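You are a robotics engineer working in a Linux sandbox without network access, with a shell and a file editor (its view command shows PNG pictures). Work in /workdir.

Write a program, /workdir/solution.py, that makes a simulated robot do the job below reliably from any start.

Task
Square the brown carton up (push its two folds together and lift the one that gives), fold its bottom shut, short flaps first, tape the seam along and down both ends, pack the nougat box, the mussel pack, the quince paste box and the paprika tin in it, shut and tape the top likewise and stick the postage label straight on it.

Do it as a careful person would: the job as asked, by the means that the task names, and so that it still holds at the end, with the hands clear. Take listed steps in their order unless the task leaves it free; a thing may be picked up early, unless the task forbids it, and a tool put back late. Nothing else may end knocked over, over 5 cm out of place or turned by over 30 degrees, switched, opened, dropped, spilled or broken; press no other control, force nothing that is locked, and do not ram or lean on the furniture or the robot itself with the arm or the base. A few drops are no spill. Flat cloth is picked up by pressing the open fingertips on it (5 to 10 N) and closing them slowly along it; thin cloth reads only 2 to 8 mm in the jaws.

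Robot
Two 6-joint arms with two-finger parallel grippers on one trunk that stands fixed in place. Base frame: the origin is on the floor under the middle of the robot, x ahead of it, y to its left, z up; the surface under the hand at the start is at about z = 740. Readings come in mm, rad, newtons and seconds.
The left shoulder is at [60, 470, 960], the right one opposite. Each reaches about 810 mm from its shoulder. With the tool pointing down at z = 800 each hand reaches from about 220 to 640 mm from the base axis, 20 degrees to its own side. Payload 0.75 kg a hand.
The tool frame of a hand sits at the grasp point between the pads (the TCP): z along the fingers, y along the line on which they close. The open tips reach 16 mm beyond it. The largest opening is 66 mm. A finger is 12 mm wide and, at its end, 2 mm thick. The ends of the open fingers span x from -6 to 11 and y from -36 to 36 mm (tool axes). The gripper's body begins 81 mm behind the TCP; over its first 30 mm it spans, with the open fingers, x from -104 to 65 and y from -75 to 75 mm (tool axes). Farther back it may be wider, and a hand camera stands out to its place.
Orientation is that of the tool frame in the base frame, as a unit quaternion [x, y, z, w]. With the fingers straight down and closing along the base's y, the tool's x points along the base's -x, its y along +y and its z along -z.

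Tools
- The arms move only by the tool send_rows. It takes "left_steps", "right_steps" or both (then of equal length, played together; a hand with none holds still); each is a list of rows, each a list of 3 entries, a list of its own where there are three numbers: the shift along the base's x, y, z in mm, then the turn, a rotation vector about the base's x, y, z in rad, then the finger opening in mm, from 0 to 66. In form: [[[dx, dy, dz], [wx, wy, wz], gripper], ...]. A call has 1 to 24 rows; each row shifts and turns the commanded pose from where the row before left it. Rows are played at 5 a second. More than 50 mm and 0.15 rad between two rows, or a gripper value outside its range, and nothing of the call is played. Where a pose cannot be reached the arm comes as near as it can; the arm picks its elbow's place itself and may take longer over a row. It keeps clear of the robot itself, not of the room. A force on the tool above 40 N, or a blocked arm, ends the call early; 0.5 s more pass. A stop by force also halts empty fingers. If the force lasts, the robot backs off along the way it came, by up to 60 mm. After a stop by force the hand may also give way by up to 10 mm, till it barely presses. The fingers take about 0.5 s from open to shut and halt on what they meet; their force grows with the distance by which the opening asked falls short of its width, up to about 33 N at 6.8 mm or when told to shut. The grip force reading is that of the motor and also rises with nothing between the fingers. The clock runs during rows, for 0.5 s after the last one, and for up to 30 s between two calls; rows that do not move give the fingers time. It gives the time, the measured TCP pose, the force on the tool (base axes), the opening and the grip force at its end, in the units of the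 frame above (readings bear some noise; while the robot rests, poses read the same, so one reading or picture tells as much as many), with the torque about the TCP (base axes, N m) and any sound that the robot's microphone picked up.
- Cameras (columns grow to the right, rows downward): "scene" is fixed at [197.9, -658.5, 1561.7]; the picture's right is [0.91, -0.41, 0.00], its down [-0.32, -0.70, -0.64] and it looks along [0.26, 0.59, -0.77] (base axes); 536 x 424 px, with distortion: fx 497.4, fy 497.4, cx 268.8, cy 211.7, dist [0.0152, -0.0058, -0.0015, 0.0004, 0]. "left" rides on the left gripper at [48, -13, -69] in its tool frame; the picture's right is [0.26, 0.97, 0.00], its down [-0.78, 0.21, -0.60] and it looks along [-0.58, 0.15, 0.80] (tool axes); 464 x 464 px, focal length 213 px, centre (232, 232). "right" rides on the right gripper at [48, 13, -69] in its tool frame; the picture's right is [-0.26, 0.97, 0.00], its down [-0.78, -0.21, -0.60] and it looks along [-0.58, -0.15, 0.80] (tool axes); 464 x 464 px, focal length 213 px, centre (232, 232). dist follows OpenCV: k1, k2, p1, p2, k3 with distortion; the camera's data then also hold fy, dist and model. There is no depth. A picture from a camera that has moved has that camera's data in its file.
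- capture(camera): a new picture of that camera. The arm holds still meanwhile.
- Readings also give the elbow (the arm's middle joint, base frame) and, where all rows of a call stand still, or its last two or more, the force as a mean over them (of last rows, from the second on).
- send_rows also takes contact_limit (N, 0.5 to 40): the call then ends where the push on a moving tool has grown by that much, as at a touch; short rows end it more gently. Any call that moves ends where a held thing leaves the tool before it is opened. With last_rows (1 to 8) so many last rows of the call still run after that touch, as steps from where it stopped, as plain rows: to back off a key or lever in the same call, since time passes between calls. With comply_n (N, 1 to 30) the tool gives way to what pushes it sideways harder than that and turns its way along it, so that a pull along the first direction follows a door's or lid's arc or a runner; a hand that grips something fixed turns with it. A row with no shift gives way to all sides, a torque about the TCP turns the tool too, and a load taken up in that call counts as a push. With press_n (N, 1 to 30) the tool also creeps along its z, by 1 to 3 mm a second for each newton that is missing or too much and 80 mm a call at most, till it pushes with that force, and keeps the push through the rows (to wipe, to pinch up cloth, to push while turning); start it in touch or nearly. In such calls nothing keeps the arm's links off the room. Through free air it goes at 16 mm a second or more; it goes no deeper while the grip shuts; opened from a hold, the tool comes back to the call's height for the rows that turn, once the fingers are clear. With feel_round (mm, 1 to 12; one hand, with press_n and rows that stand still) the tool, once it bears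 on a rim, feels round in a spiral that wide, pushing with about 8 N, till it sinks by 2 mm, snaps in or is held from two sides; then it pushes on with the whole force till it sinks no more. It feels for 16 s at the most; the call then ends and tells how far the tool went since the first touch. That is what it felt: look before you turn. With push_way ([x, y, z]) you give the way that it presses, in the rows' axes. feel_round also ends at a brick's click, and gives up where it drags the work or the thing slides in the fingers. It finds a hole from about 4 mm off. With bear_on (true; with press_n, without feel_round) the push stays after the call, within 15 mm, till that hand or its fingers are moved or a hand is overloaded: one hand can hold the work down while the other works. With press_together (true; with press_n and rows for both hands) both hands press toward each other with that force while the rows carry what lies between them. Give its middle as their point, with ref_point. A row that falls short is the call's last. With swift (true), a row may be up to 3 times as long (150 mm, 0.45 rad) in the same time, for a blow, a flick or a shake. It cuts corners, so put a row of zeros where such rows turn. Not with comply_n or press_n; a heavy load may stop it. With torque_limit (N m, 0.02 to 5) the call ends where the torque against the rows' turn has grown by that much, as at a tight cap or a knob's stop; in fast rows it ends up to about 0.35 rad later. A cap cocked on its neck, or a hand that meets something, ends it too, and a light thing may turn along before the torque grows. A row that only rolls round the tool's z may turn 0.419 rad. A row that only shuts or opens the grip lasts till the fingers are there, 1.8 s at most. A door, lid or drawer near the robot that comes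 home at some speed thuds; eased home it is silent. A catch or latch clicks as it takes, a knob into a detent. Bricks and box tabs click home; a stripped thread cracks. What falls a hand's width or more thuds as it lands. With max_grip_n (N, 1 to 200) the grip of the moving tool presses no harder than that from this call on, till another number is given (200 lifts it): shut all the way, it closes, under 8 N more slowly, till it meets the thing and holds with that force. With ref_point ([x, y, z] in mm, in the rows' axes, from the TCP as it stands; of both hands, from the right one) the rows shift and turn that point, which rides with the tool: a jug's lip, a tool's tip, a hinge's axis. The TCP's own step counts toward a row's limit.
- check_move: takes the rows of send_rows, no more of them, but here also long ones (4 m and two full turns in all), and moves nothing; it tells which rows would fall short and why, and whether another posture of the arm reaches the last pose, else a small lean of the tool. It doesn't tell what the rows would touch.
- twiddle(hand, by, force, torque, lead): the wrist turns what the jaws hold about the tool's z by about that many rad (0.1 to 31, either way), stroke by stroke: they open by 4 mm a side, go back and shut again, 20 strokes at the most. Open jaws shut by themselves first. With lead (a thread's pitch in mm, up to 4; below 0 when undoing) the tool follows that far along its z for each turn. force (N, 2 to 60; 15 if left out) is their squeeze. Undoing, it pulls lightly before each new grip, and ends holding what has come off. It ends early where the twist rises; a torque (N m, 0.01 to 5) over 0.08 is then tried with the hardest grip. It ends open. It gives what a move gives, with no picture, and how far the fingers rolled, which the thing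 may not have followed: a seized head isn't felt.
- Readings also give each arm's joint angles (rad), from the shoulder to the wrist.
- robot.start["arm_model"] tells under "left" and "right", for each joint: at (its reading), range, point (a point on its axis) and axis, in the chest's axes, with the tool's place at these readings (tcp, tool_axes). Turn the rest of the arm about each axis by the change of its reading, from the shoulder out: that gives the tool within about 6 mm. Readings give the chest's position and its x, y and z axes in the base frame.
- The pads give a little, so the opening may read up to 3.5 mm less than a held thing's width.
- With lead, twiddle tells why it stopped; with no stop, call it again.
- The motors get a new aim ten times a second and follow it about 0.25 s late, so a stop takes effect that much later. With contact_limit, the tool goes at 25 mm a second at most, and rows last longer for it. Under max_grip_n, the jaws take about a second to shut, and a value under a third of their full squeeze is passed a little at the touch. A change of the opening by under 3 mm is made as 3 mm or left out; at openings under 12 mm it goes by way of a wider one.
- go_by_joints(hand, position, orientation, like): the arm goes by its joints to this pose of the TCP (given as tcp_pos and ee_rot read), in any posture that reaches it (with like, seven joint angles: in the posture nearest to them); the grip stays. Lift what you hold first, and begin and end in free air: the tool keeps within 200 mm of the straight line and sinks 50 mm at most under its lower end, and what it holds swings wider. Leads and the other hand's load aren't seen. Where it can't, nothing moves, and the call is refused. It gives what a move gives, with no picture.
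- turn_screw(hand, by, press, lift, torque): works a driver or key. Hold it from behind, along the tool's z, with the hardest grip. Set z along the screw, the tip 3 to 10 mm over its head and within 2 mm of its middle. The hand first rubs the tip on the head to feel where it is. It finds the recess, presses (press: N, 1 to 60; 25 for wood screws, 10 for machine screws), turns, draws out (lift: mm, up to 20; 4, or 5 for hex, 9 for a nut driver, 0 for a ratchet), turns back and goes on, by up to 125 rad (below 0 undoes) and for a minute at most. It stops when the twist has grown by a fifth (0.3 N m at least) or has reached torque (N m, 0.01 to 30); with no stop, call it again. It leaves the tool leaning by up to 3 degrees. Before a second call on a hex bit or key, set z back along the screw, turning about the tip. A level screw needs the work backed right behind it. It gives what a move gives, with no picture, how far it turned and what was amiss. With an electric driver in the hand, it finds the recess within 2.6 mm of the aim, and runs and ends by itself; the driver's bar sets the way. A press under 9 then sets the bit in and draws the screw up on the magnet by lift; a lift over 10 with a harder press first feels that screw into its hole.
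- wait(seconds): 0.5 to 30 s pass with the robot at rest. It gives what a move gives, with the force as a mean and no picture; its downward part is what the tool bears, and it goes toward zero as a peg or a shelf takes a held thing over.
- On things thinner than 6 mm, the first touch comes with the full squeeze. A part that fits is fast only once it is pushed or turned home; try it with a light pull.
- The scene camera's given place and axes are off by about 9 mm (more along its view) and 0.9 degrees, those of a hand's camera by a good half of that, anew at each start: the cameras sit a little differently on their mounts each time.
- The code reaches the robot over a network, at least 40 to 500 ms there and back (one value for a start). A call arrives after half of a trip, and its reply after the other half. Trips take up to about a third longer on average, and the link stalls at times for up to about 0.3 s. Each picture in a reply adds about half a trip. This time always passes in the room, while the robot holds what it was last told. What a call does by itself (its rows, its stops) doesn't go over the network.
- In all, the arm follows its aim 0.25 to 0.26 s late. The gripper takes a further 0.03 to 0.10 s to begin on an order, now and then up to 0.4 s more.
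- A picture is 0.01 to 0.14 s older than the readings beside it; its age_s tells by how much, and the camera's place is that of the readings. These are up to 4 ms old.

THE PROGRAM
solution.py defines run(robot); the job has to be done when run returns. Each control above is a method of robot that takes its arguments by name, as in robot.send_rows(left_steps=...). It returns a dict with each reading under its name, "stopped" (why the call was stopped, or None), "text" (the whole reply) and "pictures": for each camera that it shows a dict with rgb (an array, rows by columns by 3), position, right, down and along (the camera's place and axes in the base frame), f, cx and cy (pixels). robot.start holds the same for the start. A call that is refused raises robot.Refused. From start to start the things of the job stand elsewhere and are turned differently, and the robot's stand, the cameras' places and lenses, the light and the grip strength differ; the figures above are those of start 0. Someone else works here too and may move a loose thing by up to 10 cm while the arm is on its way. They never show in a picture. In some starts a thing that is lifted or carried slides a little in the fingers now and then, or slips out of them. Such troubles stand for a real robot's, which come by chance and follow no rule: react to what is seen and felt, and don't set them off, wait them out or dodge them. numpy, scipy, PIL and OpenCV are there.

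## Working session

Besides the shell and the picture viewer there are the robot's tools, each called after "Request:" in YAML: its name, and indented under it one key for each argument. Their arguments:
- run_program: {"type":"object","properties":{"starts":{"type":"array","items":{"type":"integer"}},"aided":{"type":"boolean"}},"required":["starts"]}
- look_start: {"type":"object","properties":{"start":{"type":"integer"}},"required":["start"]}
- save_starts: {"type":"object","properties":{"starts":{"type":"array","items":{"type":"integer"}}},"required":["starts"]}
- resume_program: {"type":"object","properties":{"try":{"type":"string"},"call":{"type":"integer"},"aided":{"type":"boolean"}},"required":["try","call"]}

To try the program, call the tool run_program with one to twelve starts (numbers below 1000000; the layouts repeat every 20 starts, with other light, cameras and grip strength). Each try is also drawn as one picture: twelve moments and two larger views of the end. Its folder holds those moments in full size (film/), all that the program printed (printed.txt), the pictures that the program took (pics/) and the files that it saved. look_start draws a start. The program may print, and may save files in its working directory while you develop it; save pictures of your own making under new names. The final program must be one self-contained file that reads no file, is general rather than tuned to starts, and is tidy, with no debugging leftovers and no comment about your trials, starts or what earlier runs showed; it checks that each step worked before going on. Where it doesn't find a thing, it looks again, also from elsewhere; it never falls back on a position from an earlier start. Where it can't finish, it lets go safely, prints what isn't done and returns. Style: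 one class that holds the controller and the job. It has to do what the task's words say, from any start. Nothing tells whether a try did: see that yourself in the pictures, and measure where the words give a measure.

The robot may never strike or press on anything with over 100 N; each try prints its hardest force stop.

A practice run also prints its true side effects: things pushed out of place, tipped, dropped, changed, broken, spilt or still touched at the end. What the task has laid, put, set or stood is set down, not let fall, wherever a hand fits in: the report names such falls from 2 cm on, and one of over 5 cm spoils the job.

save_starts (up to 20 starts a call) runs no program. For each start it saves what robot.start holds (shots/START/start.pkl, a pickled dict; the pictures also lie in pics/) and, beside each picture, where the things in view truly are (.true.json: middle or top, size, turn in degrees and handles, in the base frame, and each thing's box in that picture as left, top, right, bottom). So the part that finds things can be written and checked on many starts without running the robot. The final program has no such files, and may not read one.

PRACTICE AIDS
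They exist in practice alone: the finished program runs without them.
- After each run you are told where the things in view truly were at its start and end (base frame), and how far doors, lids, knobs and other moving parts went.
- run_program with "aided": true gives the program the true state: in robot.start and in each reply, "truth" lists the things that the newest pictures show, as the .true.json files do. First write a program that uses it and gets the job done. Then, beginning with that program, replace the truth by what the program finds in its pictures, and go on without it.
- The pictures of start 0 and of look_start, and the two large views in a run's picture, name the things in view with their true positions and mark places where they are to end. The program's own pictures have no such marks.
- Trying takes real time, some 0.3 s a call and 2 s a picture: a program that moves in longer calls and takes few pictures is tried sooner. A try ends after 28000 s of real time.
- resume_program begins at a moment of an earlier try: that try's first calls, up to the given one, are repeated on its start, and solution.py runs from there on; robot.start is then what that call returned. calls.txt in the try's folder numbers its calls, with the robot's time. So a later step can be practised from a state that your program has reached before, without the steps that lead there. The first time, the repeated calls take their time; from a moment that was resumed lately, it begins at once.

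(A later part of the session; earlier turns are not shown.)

View /workdir/v/m.png

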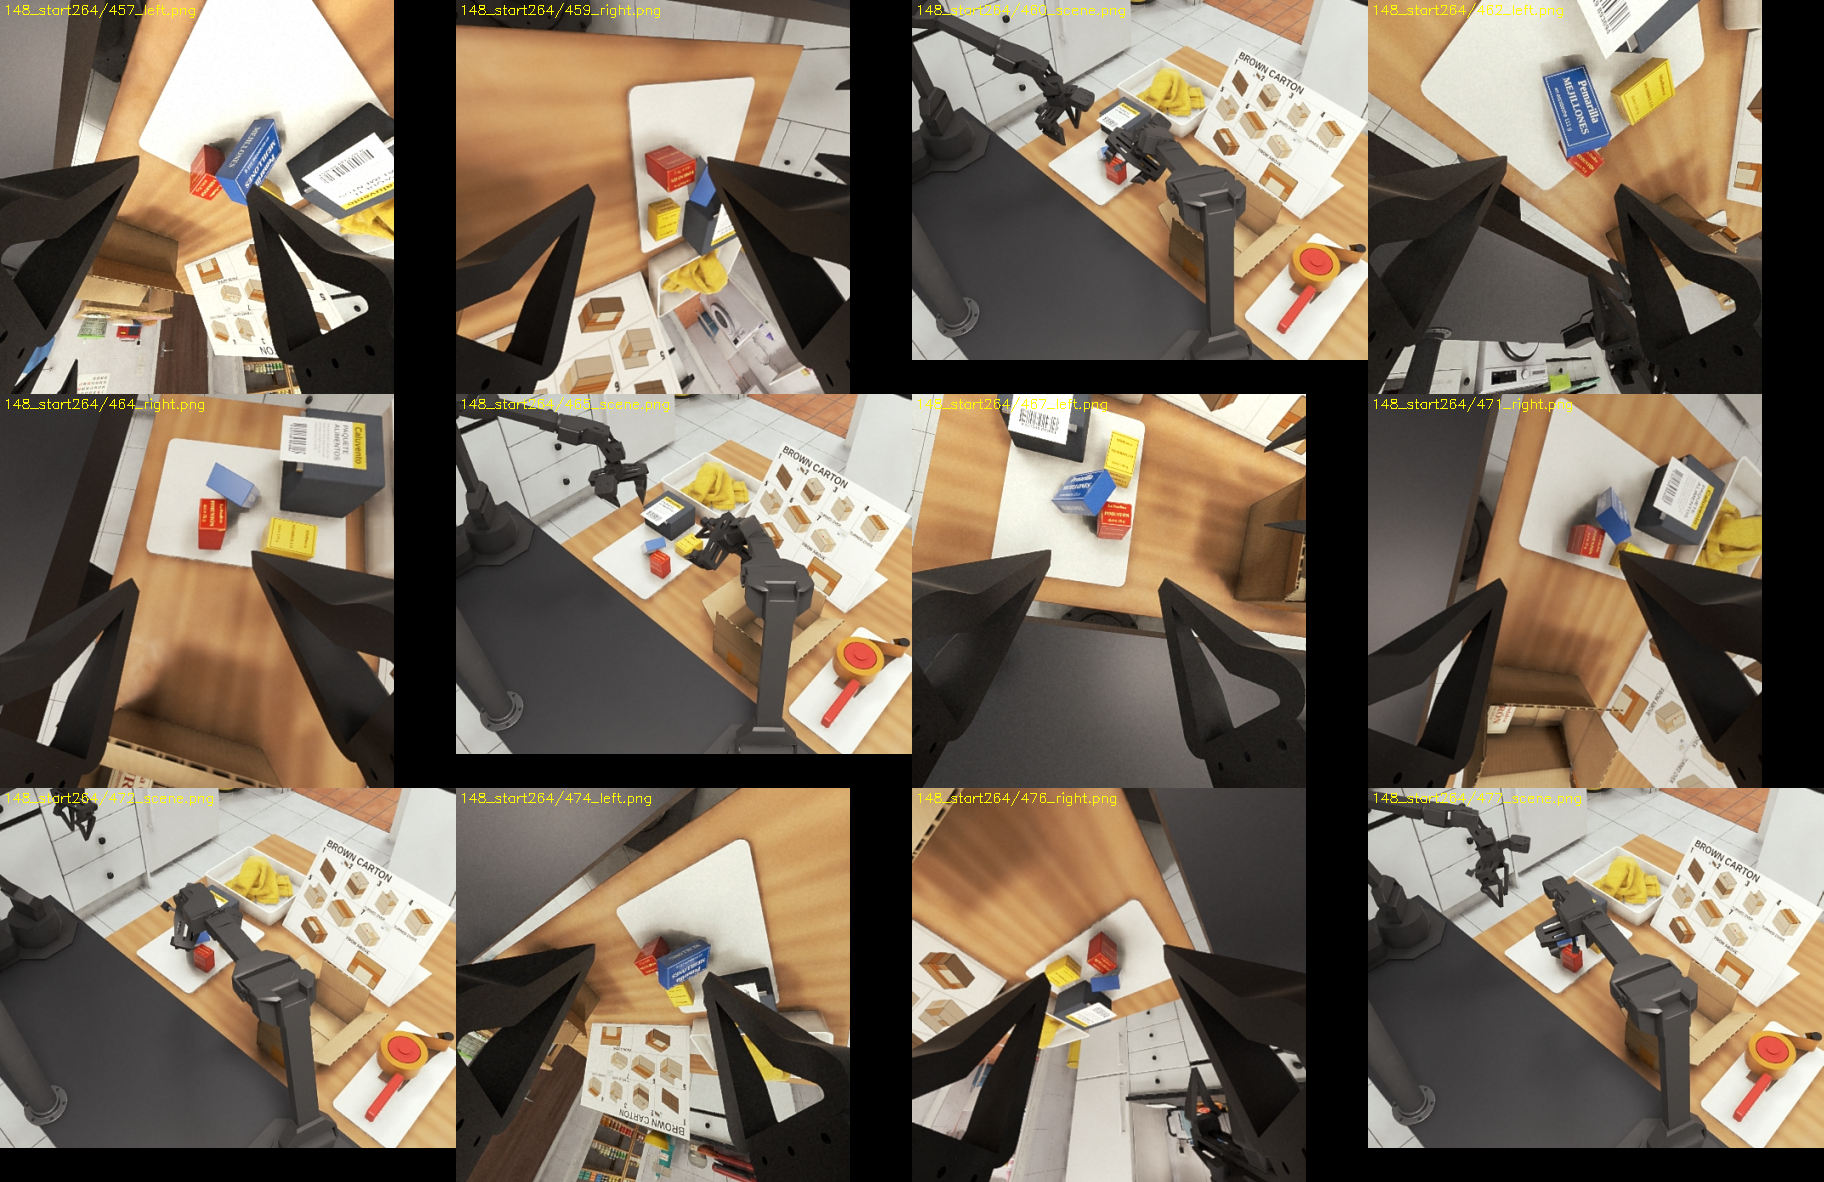

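View /workdir/runs/148_start270/film.png

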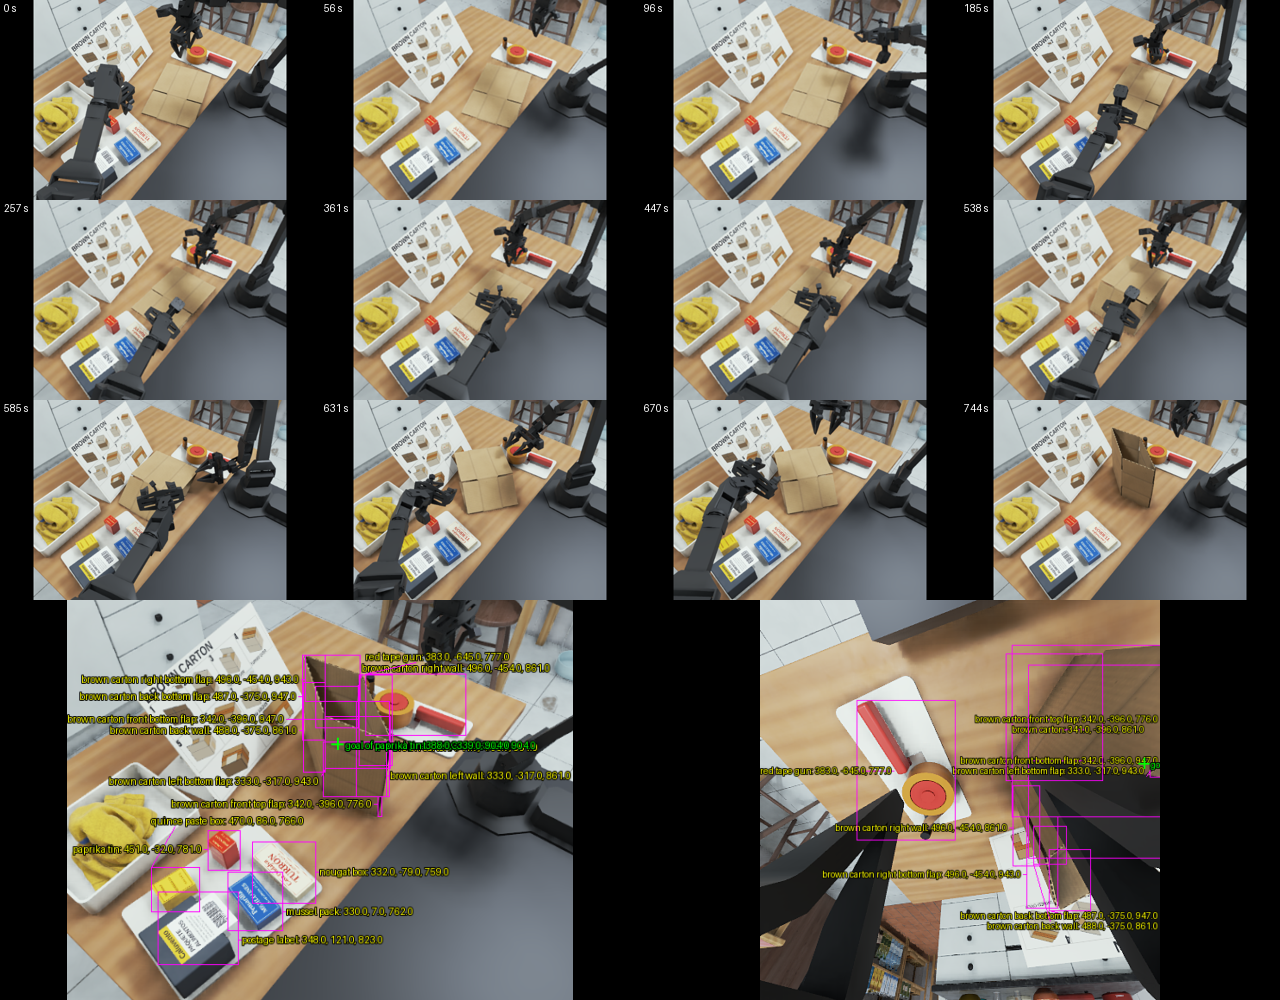

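View /workdir/runs/148_start271/film.png

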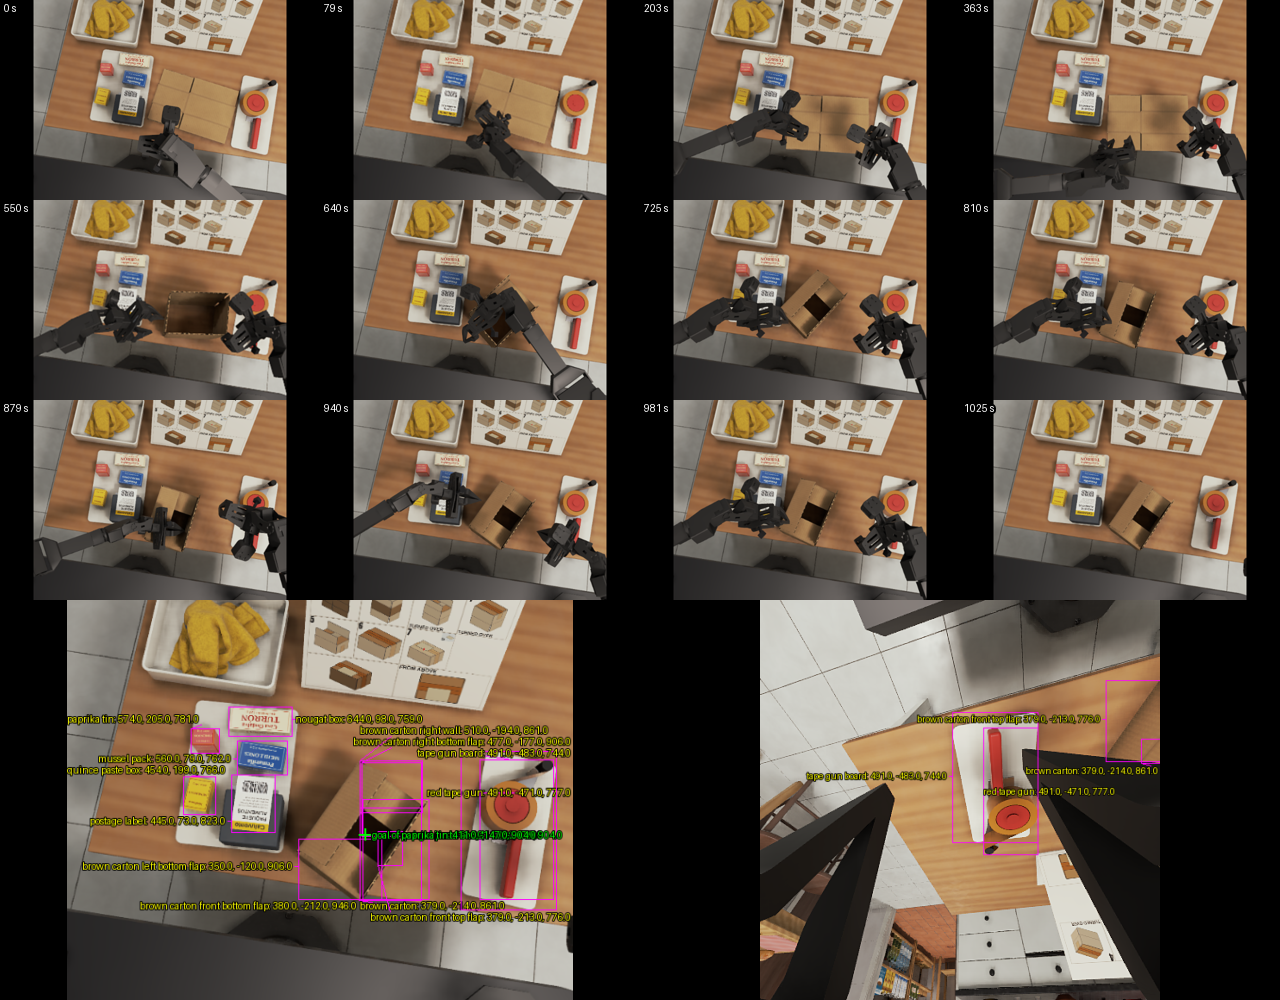

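```bash
cd /workdir; cat src/40_places.py src/50_square.py
```

```text
    # ------------------------------------------------------------------ finding room for the carton

    def room_for(self, points):
        """How far sets of points stay from the other things, and from hanging too far over the table's edge."""
        room = np.where(points[..., 2] < self.table + 15, points[..., 0] - self.table_edge + 40, 100)
        for name, b in self.world.items():
            if not name.startswith(("carton", "table")):
                room = np.minimum(room, box_distance(b, points))
        return room.min(-1)

    def strain(self, plan, carton):
        """How hard it would be to carry out a plan with the carton there."""
        room = self.room_for(carton_points(carton))
        self.imagine(carton)
        try:
            return sum(stroke.strain for stroke in plan(carton)) + 0.2 * max(25 - room, 0) if room > -3 else np.inf
        except RuntimeError:
            return np.inf
        finally:
            self.imagine(self.carton)

    def best_place(self, plan, usual, spread):
        """The carton at the place (x, y, yaw) that suits a plan best, here or about the usual one, and the strain there."""
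        points = carton_points(put_at(self.carton, 0, 0, 0))
        here = vec(*self.carton.pos[:2], usual[2] + wrap(heading(self.carton.rot[:, 0]) - usual[2], 180))
        best, least, spread = here, self.strain(plan, self.carton), vec(*spread)
        for turn_of_search in range(12):
            wide = np.isinf(least) or not turn_of_search
            places = self.rng.normal(size=(900, 3)) * spread * np.linspace(0, 1, 900)[:, None] ** 0.25
            places += np.array([usual, usual, here] * 300) if wide else best
            room = self.room_for(placed(points, np.insert(places, 2, 0, axis=1)))
            for place in places[room > 3][:40 if wide else 16]:
                strain = self.strain(plan, put_at(self.carton, *place))
                if strain < least:
                    best, least = place, strain
            self.dare(np.isinf(least) and turn_of_search > 5)
            spread = spread * (1 if np.isinf(least) else 0.6)
            if spread[1] < 8:
                break
        if np.isinf(least):
            raise RuntimeError("there is no room to work on the carton")
        return best, least

    def bring(self, plan, move, usual, spread=(35, 60, 10), slack=2.5):
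        """Moves the carton until it stands well for a plan."""
        place, least = self.best_place(plan, usual, spread)
        for attempt in range(7):
            if self.strain(plan, self.carton) < least + slack + attempt:
                return
            self.attempt(move, put_at(self.carton, *place))

    def reach_toward(self, plan, target):
        """Plans to move the carton to a target, or else as near as it can go; gives where to, and the strokes."""
        def to_go(carton):
            return norm(carton.pos - target.pos) + 150 * norm(rotvec(carton.rot @ target.rot.T))

        def room(carton):
            return min(self.room_for(carton_points(on_the_way(self.carton, carton, part))) for part in (0.25, 0.5, 0.75, 1))

        stops = [on_the_way(self.carton, target, part) for part in (1, 0.75, 0.5, 0.3)]
        stops += [put_at(stop, *vec(*stop.pos[:2], heading(stop.rot[:, 0])) + self.rng.normal(size=3) * (25, 25, 5))
                  for stop in stops * 12]
        least = min(room(self.carton), 2) - 2
        for there in sorted(stops, key=to_go):
            if to_go(there) < 0.85 * to_go(self.carton) and room(there) > least:
                with suppress(RuntimeError):
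                    return there, plan(self.carton, there)
        raise RuntimeError("the carton cannot be moved there")

    def plan_drag(self, carton, target, hands=SIDE):
        """A fingertip of each hand presses on top of the carton; the right one alone can shift it, but not turn it."""
        strokes, tops = [], [top_spots(on_the_way(carton, target, part)) for part in (0, 0, 0, 1 / 3, 2 / 3, 1, 1)]
        off = tops[0] - tops[0].mean(0)
        cost = (norm(off).max() - norm(off)) / 60 if len(hands) > 1 else norm(off)
        for hand in hands:
            rot, tilt, _, _ = tool_options([5, 18, 28, 37, 46], heading(carton.pos - shoulder(hand)) + np.arange(-80, 81, 20))
            i, k = grid(np.arange(len(rot)), np.arange(len(off)))
            pos = np.stack([touching(top[k] + z * Z, Z, rot[i]) for top, z in zip(tops, (50, 8, 0, 0, 0, 0, 60))], 1)
            strokes.append(self.choose(hand, pos, rot[i, None], tilt[i] / 15 + cost[k], 15, opening=0,
                                       touch=("table", "carton", "board"), beside=strokes and strokes[0]))
            taken = off[k[strokes[-1].index]]
            cost = np.where(norm(off - taken) > 100, norm(off + taken) / 50, np.inf)
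        return strokes

    def drag(self, target):
        """Slides the flat or the shut carton over the table under the fingertips.

        The left fingers lean far and hold poorly, so step by step the carton is turned about them and then shifted.
        """
        try:
            there, strokes = self.reach_toward(self.plan_drag, target)
        except RuntimeError:
            there, strokes = self.reach_toward(lambda *ends: self.plan_drag(*ends, ["right"]),
                                               changed(target, rot=self.carton.rot))
        hands = [stroke.hand for stroke in strokes]
        self.set_about(*strokes)
        self.trace(strokes, [1])
        self.settle(*hands)
        self.trace(strokes, [2], 3, pushes=dict.fromkeys(hands, -(11 if self.inside else 5) * Z))
        self.glide({s.hand: [(s.pos[j] + strokes[0].pos[i] - strokes[0].pos[j], s.rot[j]) for j in (3, 4, 5) for i in (j - 1, j)]
                    for s in strokes}, 8)
        self.believe(there)
        self.press(dict.fromkeys(hands, np.zeros(3)), 2)
        self.trace(strokes, [6])
        if there.angle < 20:
            self.see_anyhow(there)
        else:
            self.see_carton()

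    def plan_carry(self, carton, target):
        end, poses, costs = upper_end(carton), [], []
        side, skew, roll = grid([-40, -20, 0, 20, 40], [-45, -30, -15, 0, 15, 30, 45], [0, 180])
        for index in (FRONT, BACK):
            path = []
            for part, lift, back in ((0, 0, 40), (0, 0, 0), (0, 6, 0), (0.33, 6, 0), (0.67, 6, 0), (1, 6, 0), (1, 0, 0),
                                     (1, 0, 45)):
                f = flap(on_the_way(carton, target, part), end, index)
                rot = astride(f, skew, roll)
                pos = f.hinge + f.way * (FLAP - 12) + f.out * BOARD / 2 + np.outer(side, f.along)
                path.append((pos + lift * Z - back * rot[..., 2], rot))
            poses.append(stacked(path))
            costs.append(crowding("right", *path[1], carton) + np.abs(skew) / 30 + np.abs(side) / 30)
        pos, rot = map(np.concatenate, zip(*poses))
        return self.choose("right", pos, rot, np.concatenate(costs), opening=36, ignore=("carton",))

    def carry(self, target):
        """Moves the open carton by one of its long flaps."""
        there, stroke = self.reach_toward(self.plan_carry, target)
        self.set_about(stroke)
        self.trace([stroke], [1], 15)
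        self.pinch_flap()
        self.trace([stroke], range(2, 7), 15)
        self.believe(there)
        self.set_grip("right", 36)
        self.trace([stroke], [7])
        self.see_carton(loose=[upper_end(there)], shear=10 * (there.flaps[BOTTOM].max() < 60))
    # ------------------------------------------------------------------ squaring the carton up

    def plan_open(self, flat):
        """The left tips stop one fold and later its wall; a tip of the right hand pushes the other fold and lifts it."""
        along, across, _ = flat.rot.T
        fold = flat.pos * [1, 1, 0] + self.table * Z - ((LENGTH + WIDTH) / 2 + 10) * along
        tilt, aside, side, roll = grid([22, 24, 27], np.arange(-40, 41, 10), [-36, -18, 0, 18, 36], [0, 180])
        rot, raised = (frame(np.outer(np.tan(np.radians(lean)), along) + np.outer(np.tan(np.radians(aside)), across) - Z,
                             x=along) @ spin(Z, roll) for lean in (tilt, tilt * 0 + 33))
        left_side = np.outer(side, across)
        low = touching(fold + left_side, -along, rot) + touching(np.zeros(3), Z, rot) + rot @ TIP
        early, late, right_side, roll = grid([12, 18, 24], [25, 35, 45], [-36, 0, 36], [0, 180])
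        left, right, cost = [], [], 0.0

        def off_boards(ahead, side):
            return np.where(self.on_board(fold + ahead * along + np.outer(side, across), BOARDS) < -10, 0, np.inf)

        def pad(ahead, height, part):
            tool = frame(tilted(early + part * (late - early), heading(-along)), y=along)
            point = fold + ahead * along + np.outer(right_side, across) + height * Z
            right.append((point - tool @ (TIP + OPEN / 2 * Y), tool @ spin(Z, roll)))

        for ahead, height in ((377, 45), (377, 0), (352, 0)):
            left.append((low + height * Z, rot))
            pad(ahead, height, 0)
        for angle, push, climb in ((13, 3, 0), (35, 3, 0), (55, 6, 0), (70, 6, 22), (85, 6, 42), (100, 6, 58), (85, 3, 58),
                                   (70, 0, 58), (52, -4, 58)):
            carton = self.opened(flat, angle)
            w = wall(carton, LEFT)
            point = w.middle + left_side + BOARD * w.out + (WIDTH / 2 - climb) * w.along
            left.append((touching(point, w.out, raised), raised) if climb else (low, rot))
            cost = np.maximum(cost, crowding("left", *left[-1], carton))
            way = vec(LENGTH + WIDTH * np.cos(np.radians(angle)), WIDTH * np.sin(np.radians(angle)))
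            pad(*(way - push * unit(way) - (0, 5)), np.clip((angle - 14) / 50, 0, 1))
        left.append((left[-1][0] + 70 * Z - 30 * along, raised))
        pad(LENGTH + 135, 185, 1)
        cost = cost + np.abs(tilt - 24) / 3 + np.abs(aside) / 15 + np.abs(side) / 30 + off_boards(0, side)
        right_cost = np.abs(early - 18) / 6 + np.abs(late - 35) / 15 + np.abs(right_side) / 30 + off_boards(377, right_side)
        limits = dict(want=12, least=0, touch=("table", "board"), ignore=("carton",))
        return [self.choose("left", *stacked(left), cost, opening=0, **limits),
                self.choose("right", *stacked(right), right_cost, **limits)]

    def opened(self, flat, angle=48.0):
        """The carton as it should lie once it is opened."""
        back = 10 + WIDTH / 2 * (1 - np.cos(np.radians(angle)))
        return set_on(changed(flat, pos=flat.pos - back * flat.rot[:, 0], angle=angle), self.table)

    def buckle(self, strokes, along, height):
        """Squeezes the folds together, the right hand at a height, and lifts one; tells whether the carton gave."""
        def squeeze(force):
            return {"left": force * along - 8 * Z, "right": -force * along}

        def span():
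            return norm(self.tip("left") - self.tip("right"))

        right = strokes[1]
        right.pos[:, 2] += height - right.pos[2, 2]
        self.trace(strokes, [1], pushes=squeeze(0))
        self.trace(strokes, [2], 4)
        for _ in range(3):
            short = height - self.pose("right")[0][2]
            if abs(short) > 0.8:
                right.pos[:, 2] += short * (1 if short > 0 else 0.5)
                self.trace(strokes, [2, 2])
        self.press(squeeze(6))
        flat = span()
        for marks, force in (([3], 12), ([3] * 6, 22), ([4], 5)):
            self.trace(strokes, marks, 6.5, pushes=squeeze(force))
            if self.pose("left")[0][2] > strokes[0].pos[2, 2] + 4.5:
                raise RuntimeError("the left tips went over the fold")
        if span() < flat - 8:
            return True
        self.trace(strokes, [2], 10, pushes=squeeze(0))
        return False

    def open_up(self):
        flat, strokes = self.carton, self.plan_open(self.carton)
        right, along = strokes[1], flat.rot[:, 0]
        self.set_about(*strokes)
        self.point["right"] = TIP + OPEN / 2 * Y * np.sign(along @ right.rot[1] @ Y)
        self.glide({s.hand: [(s.pos[1] + 8 * Z, s.rot[1])] for s in strokes}, 7)
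        self.touch_down()
        for stroke in strokes:
            stroke.pos[:, 2] += self.pose(stroke.hand)[0][2] - stroke.pos[1, 2]
        self.fold_heights = np.roll(self.fold_heights, 1)
        if not any(self.buckle(strokes, along, height) for height in right.pos[1, 2] + self.fold_heights):
            raise RuntimeError("the carton did not open")
        self.trace(strokes, [5], 7, pushes={"left": -8 * Z, "right": np.zeros(3)})
        if norm(self.pose("right")[0] - right.pos[5]) > 16:
            raise RuntimeError("the carton did not open far")
        self.trace(strokes, [6], 7, pushes={"left": np.zeros(3)})
        self.trace(strokes, [7, 8], 7)
        self.call("wait", seconds=3)
        self.trace(strokes, range(9, 12), 7)
        self.believe(self.opened(flat))
        self.trace(strokes, [12])
        self.point["right"] = TIP
        if self.see_carton(shear=30).angle < 25:
            raise RuntimeError("the carton fell flat again")

    def plan_shove(self, lying, target):
        """The open fingers push the lying carton on by the edge of its upper flap, in line with its middle."""
        f, move = flap(lying, BOTTOM, BACK), target.pos - lying.pos
        edge = f.hinge + FLAP * f.way
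        edge += f.along * ((lying.pos + move * ((edge - lying.pos) @ f.way) / (move @ f.way) - edge) @ f.along)
        tilt, roll = grid(np.arange(-20, 41, 10), [0, 180])
        rot = frame(tilted(tilt, heading(f.way)), y=f.along) @ spin(Z, roll)
        pos = edge + np.outer(10 + tilt / 10, f.way) - 14 * Z - rot @ TIP
        path = [(pos + off * f.way + part * move + above * Z, rot)
                for off, part, above in ((8, 0, 60), (8, 0, 0), (0, 1, 0), (12, 1, 0), (12, 1, 60))]
        return [self.choose("right", *stacked(path), np.abs(tilt) / 20 + crowding("right", pos, rot, lying), opening=50,
                            ignore=("carton",))]

    def shove(self, target):
        stroke, = self.plan_shove(self.carton, target)
        self.set_about(stroke)
        self.trace([stroke], [1, 2, 3], 10)
        self.believe(target)
        self.trace([stroke], [4])
        self.see_carton(shear=10)

    def way_to_stand(self, lying, shoves):
        """The least strain of standing the carton up, and the one of some shoves (how far, how much aside) that it takes."""
        best = Record(strain=self.strain(self.plan_stand, lying), target=None)
        for far, veer in shoves:
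            if best.strain > 5:
                target = pushed_on(lying, far, veer)
                strain = self.strain(lambda there: self.plan_shove(lying, there) + self.plan_stand(there), target) + 2
                best = Record(strain=strain, target=target) if strain < best.strain else best
        return best

    def plan_stand(self, lying):
        """The right hand lifts the upper flap of the near end until the carton stands on its far end."""
        along, target = lying.rot[:, 0], self.stood(lying)
        far = flap(target, TOP, FRONT)
        pivot = far.hinge + FLAP * far.way
        side, skew, bend, roll = grid([-60, -30, 0, 30], np.arange(-75, 76, 15), np.arange(0, 41, 10), [0, 180])
        start = turned(target, spin(along, 90), pivot)

        def pinch(carton, bend):
            f = flap(carton, BOTTOM, BACK, 0)
            rot = spin(f.along, bend)
            return (f.hinge + rot @ (f.way * (FLAP - 10) + f.out * BOARD / 2) + np.outer(side, f.along),
                    rot @ astride(f, skew, roll))

        pos, rot = pinch(lying, 0 * bend)[0], pinch(lying, bend)[1]
        path = [(pos - 45 * rot[..., 2], rot), (pos, rot), pinch(lying, bend)]
        for angle in (15, 30, 45, 60, 75, 90):
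            carton = turned(target, spin(along, 90 - angle), pivot)
            carton.pos = carton.pos + (lying.pos - start.pos) * max(1 - angle / 60, 0) + 10 * Z * (angle < 60)
            path.append(pinch(carton, bend * max(1 - angle / 45, 0)))
        path.append((path[-1][0] - 45 * path[-1][1][..., 2], path[-1][1]))
        cost = crowding("right", *path[1], lying) + crowding("right", *path[-2], target)
        beside = [carton_boxes(lying)[f"carton flap {BOTTOM}{index}"] for index in (RIGHT, LEFT)]
        cost += np.maximum(6 - room_from(beside, hand_balls("right", 44)[0], *path[1]), 0)
        cost += bend / 12 + 8 * (bend > 30) + np.abs(skew) / 50 + np.abs(side + 15) / 50
        return [self.choose("right", *stacked(path), cost, opening=44, ignore=("carton",))]

    def stood(self, lying):
        carton = set_on(turned(lying, spin(lying.rot[:, 0], -90)), self.table)
        return changed(carton, pos=carton.pos + X * (np.clip(carton.pos[0], self.table_edge + 120, 420) - carton.pos[0]))

    def stand_up(self):
        stroke, = self.plan_stand(self.carton)
        self.set_about(stroke)
        self.trace([stroke], [1], 15)
        self.knead(stroke, 2, 14, 5)
        self.pinch_flap()
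        self.trace([stroke], range(3, 9), 15)
        self.believe(self.stood(self.carton))
        self.set_grip("right", 36)
        self.trace([stroke], [9])
        self.see_carton(shear=30)

    def plan_bend(self, carton):
        """The right hand holds the back wall by its flap while the left one pushes the folds well past square."""
        angles = [carton.angle] * 2 + list(np.linspace(carton.angle, 150, 7)[1:]) + [115, 90, 72, 72]
        side, skew, roll = grid([-40, -20, 0, 20], [-30, -15, 0, 15, 30, 45], [0, 180])
        tilt, aside, left_roll = grid([40, 50, 60], [-30, -15, 0, 15, 30], [0, 180])
        right, left, right_cost, left_cost = [], [], 0.0, 0.0
        for j, angle in enumerate(angles):
            there, off = changed(carton, angle=angle), 45 * (j in (0, len(angles) - 1))
            f = flap(there, BOTTOM, BACK, 0)
            rot = astride(f, skew, roll)
            right.append((f.hinge + f.way * (FLAP - 16) + f.out * BOARD / 2 + np.outer(side, f.along)
                          - off * rot[..., 2], rot))
            f = flap(there, BOTTOM, LEFT, 0)
            rot = frame(tilted(tilt, heading(carton.rot[:, 0] - f.out) + aside), x=-Z) @ spin(Z, left_roll)
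            point = f.hinge + 35 * f.way + 36 * f.along + f.out * (BOARD + 10 * (j < 2 or j > 9)) + off * (Z + 0.4 * f.out)
            left.append((touching(point, f.out, rot), rot))
            if j in (1, 4, 7):
                right_cost = np.maximum(right_cost, crowding("right", *right[-1], there))
                left_cost = np.maximum(left_cost, crowding("left", *left[-1], there))
        right = self.choose("right", *stacked(right), right_cost + np.abs(skew - 10) / 30 + np.abs(side + 20) / 40,
                            opening=36, ignore=("carton",))
        left = self.choose("left", *stacked(left), left_cost + np.abs(tilt - 50) / 15 + np.abs(aside) / 30,
                           opening=0, ignore=("carton",), beside=right)
        return [right, left]

    def bend_square(self):
        strokes = self.plan_bend(self.carton)
        self.set_about(*strokes)
        self.trace(strokes, [1], 15)
        self.pinch_flap()
        self.trace(strokes, range(2, 8), 8)
        self.call("wait", seconds=5)
        self.trace(strokes, range(8, 11), 10)
        self.believe(changed(self.carton, angle=76.0))
        self.set_grip("right", 36)
        self.trace(strokes, [11])
        self.see_carton(shear=20, loose=[BOTTOM])

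    def square_up(self):
        def whole_plan(flat):
            return self.plan_open(flat) + [self.way_to_stand(pushed_on(self.opened(flat, 44.0), -10), [(100, -8)])]

        for _ in range(12):
            if self.carton.angle < 20 and self.carton.rot[2, 2] > 0.9:
                self.bring(whole_plan, self.drag, (420, -230, -75), (45, 70, 20))
                self.attempt(self.open_up)
            elif self.carton.rot[2, 1] > -0.9:
                target = self.way_to_stand(self.carton, itertools.product((50, 80, 110), (0, -10, 10))).target
                self.attempt(*(self.shove, target) if target else (self.stand_up,))
            elif self.carton.angle < 68:
                self.bring(self.plan_bend, self.carry, (*self.carton.pos[:2], heading(self.carton.rot[:, 0])))
                self.attempt(self.bend_square)
            else:
                return
        raise RuntimeError("the carton does not stand square")
```

```bash
cd /workdir && ls && wc -l src/*.py && cat runs/148_start271/printed.txt && cat runs/148_start270/printed.txt && cat runs/148_start264/printed.txt
```

```text
__pycache__
build.py
ck1.py
ck2.py
ckl.py
core.py
crop.py
dev.py
dry.py
dryall.sh
e1.py
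ed.py
fl.py
fl2.py
fl3.py
ft.py
fv.py
last.sh
lg.sh
lp.sh
mem.py
mkmap.py
mont.py
old
pics
q.py
runs
shots
solution.py
src
start0
stub_dev.py
sv.py
t10.py
t11.py
t11b.py
t12.py
t13.py
t14.py
t15.py
t16.py
t17.py
t18.py
t19.py
t19b.py
t19c.py
t20.py
t21.py
t22.py
t23.py
t24.py
t25.py
t26.py
t27.py
t28.py
t29.py
t30.py
t31.py
t5.py
t6.py
t7.py
t8.py
t9.py
topview.py
tp.py
tv.py
v
vt.py
x_drop.py
x_lab.py
x_lab2.py
x_roll.py
x_t2.py
x_tape.py
x_var.py
    62 src/00_head.py
   176 src/10_math.py
   115 src/12_vision.py
   135 src/14_match.py
   205 src/15_carton.py
    69 src/16_shapes.py
   106 src/17_fit.py
   391 src/20_motion.py
   268 src/30_eyes.py
   127 src/35_handling.py
   136 src/40_places.py
   229 src/50_square.py
   307 src/60_shut.py
   195 src/70_pack.py
    79 src/80_label.py
    27 src/90_job.py
  2627 total
open_up: the left tips went over the fold
seal: the right hand cannot get there
seal: the long flaps did not shut
seal: the long flaps did not shut
seal: the long flaps did not shut
Stopped, as the end is not shut and taped. Not done: shutting and taping its bottom, turning it over, packing it, shutting and taping its top, sticking the label on.
open_up: the left tips went over the fold
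open_up: the left tips went over the fold
open_up: the left tips went over the fold
stand_up: the carton is not as it should be
Stopped, as there is no room to work on the carton. Not done: squaring the carton up, shutting and taping its bottom, turning it over, packing it, shutting and taping its top, sticking the label on.
pack_next: stopped in row 7 (left hand): the held thing left the tool; the commanded pose is now the measured one
Stopped, as the mussel pack is not to be found. Not done: packing it, shutting and taping its top, sticking the label on.
```

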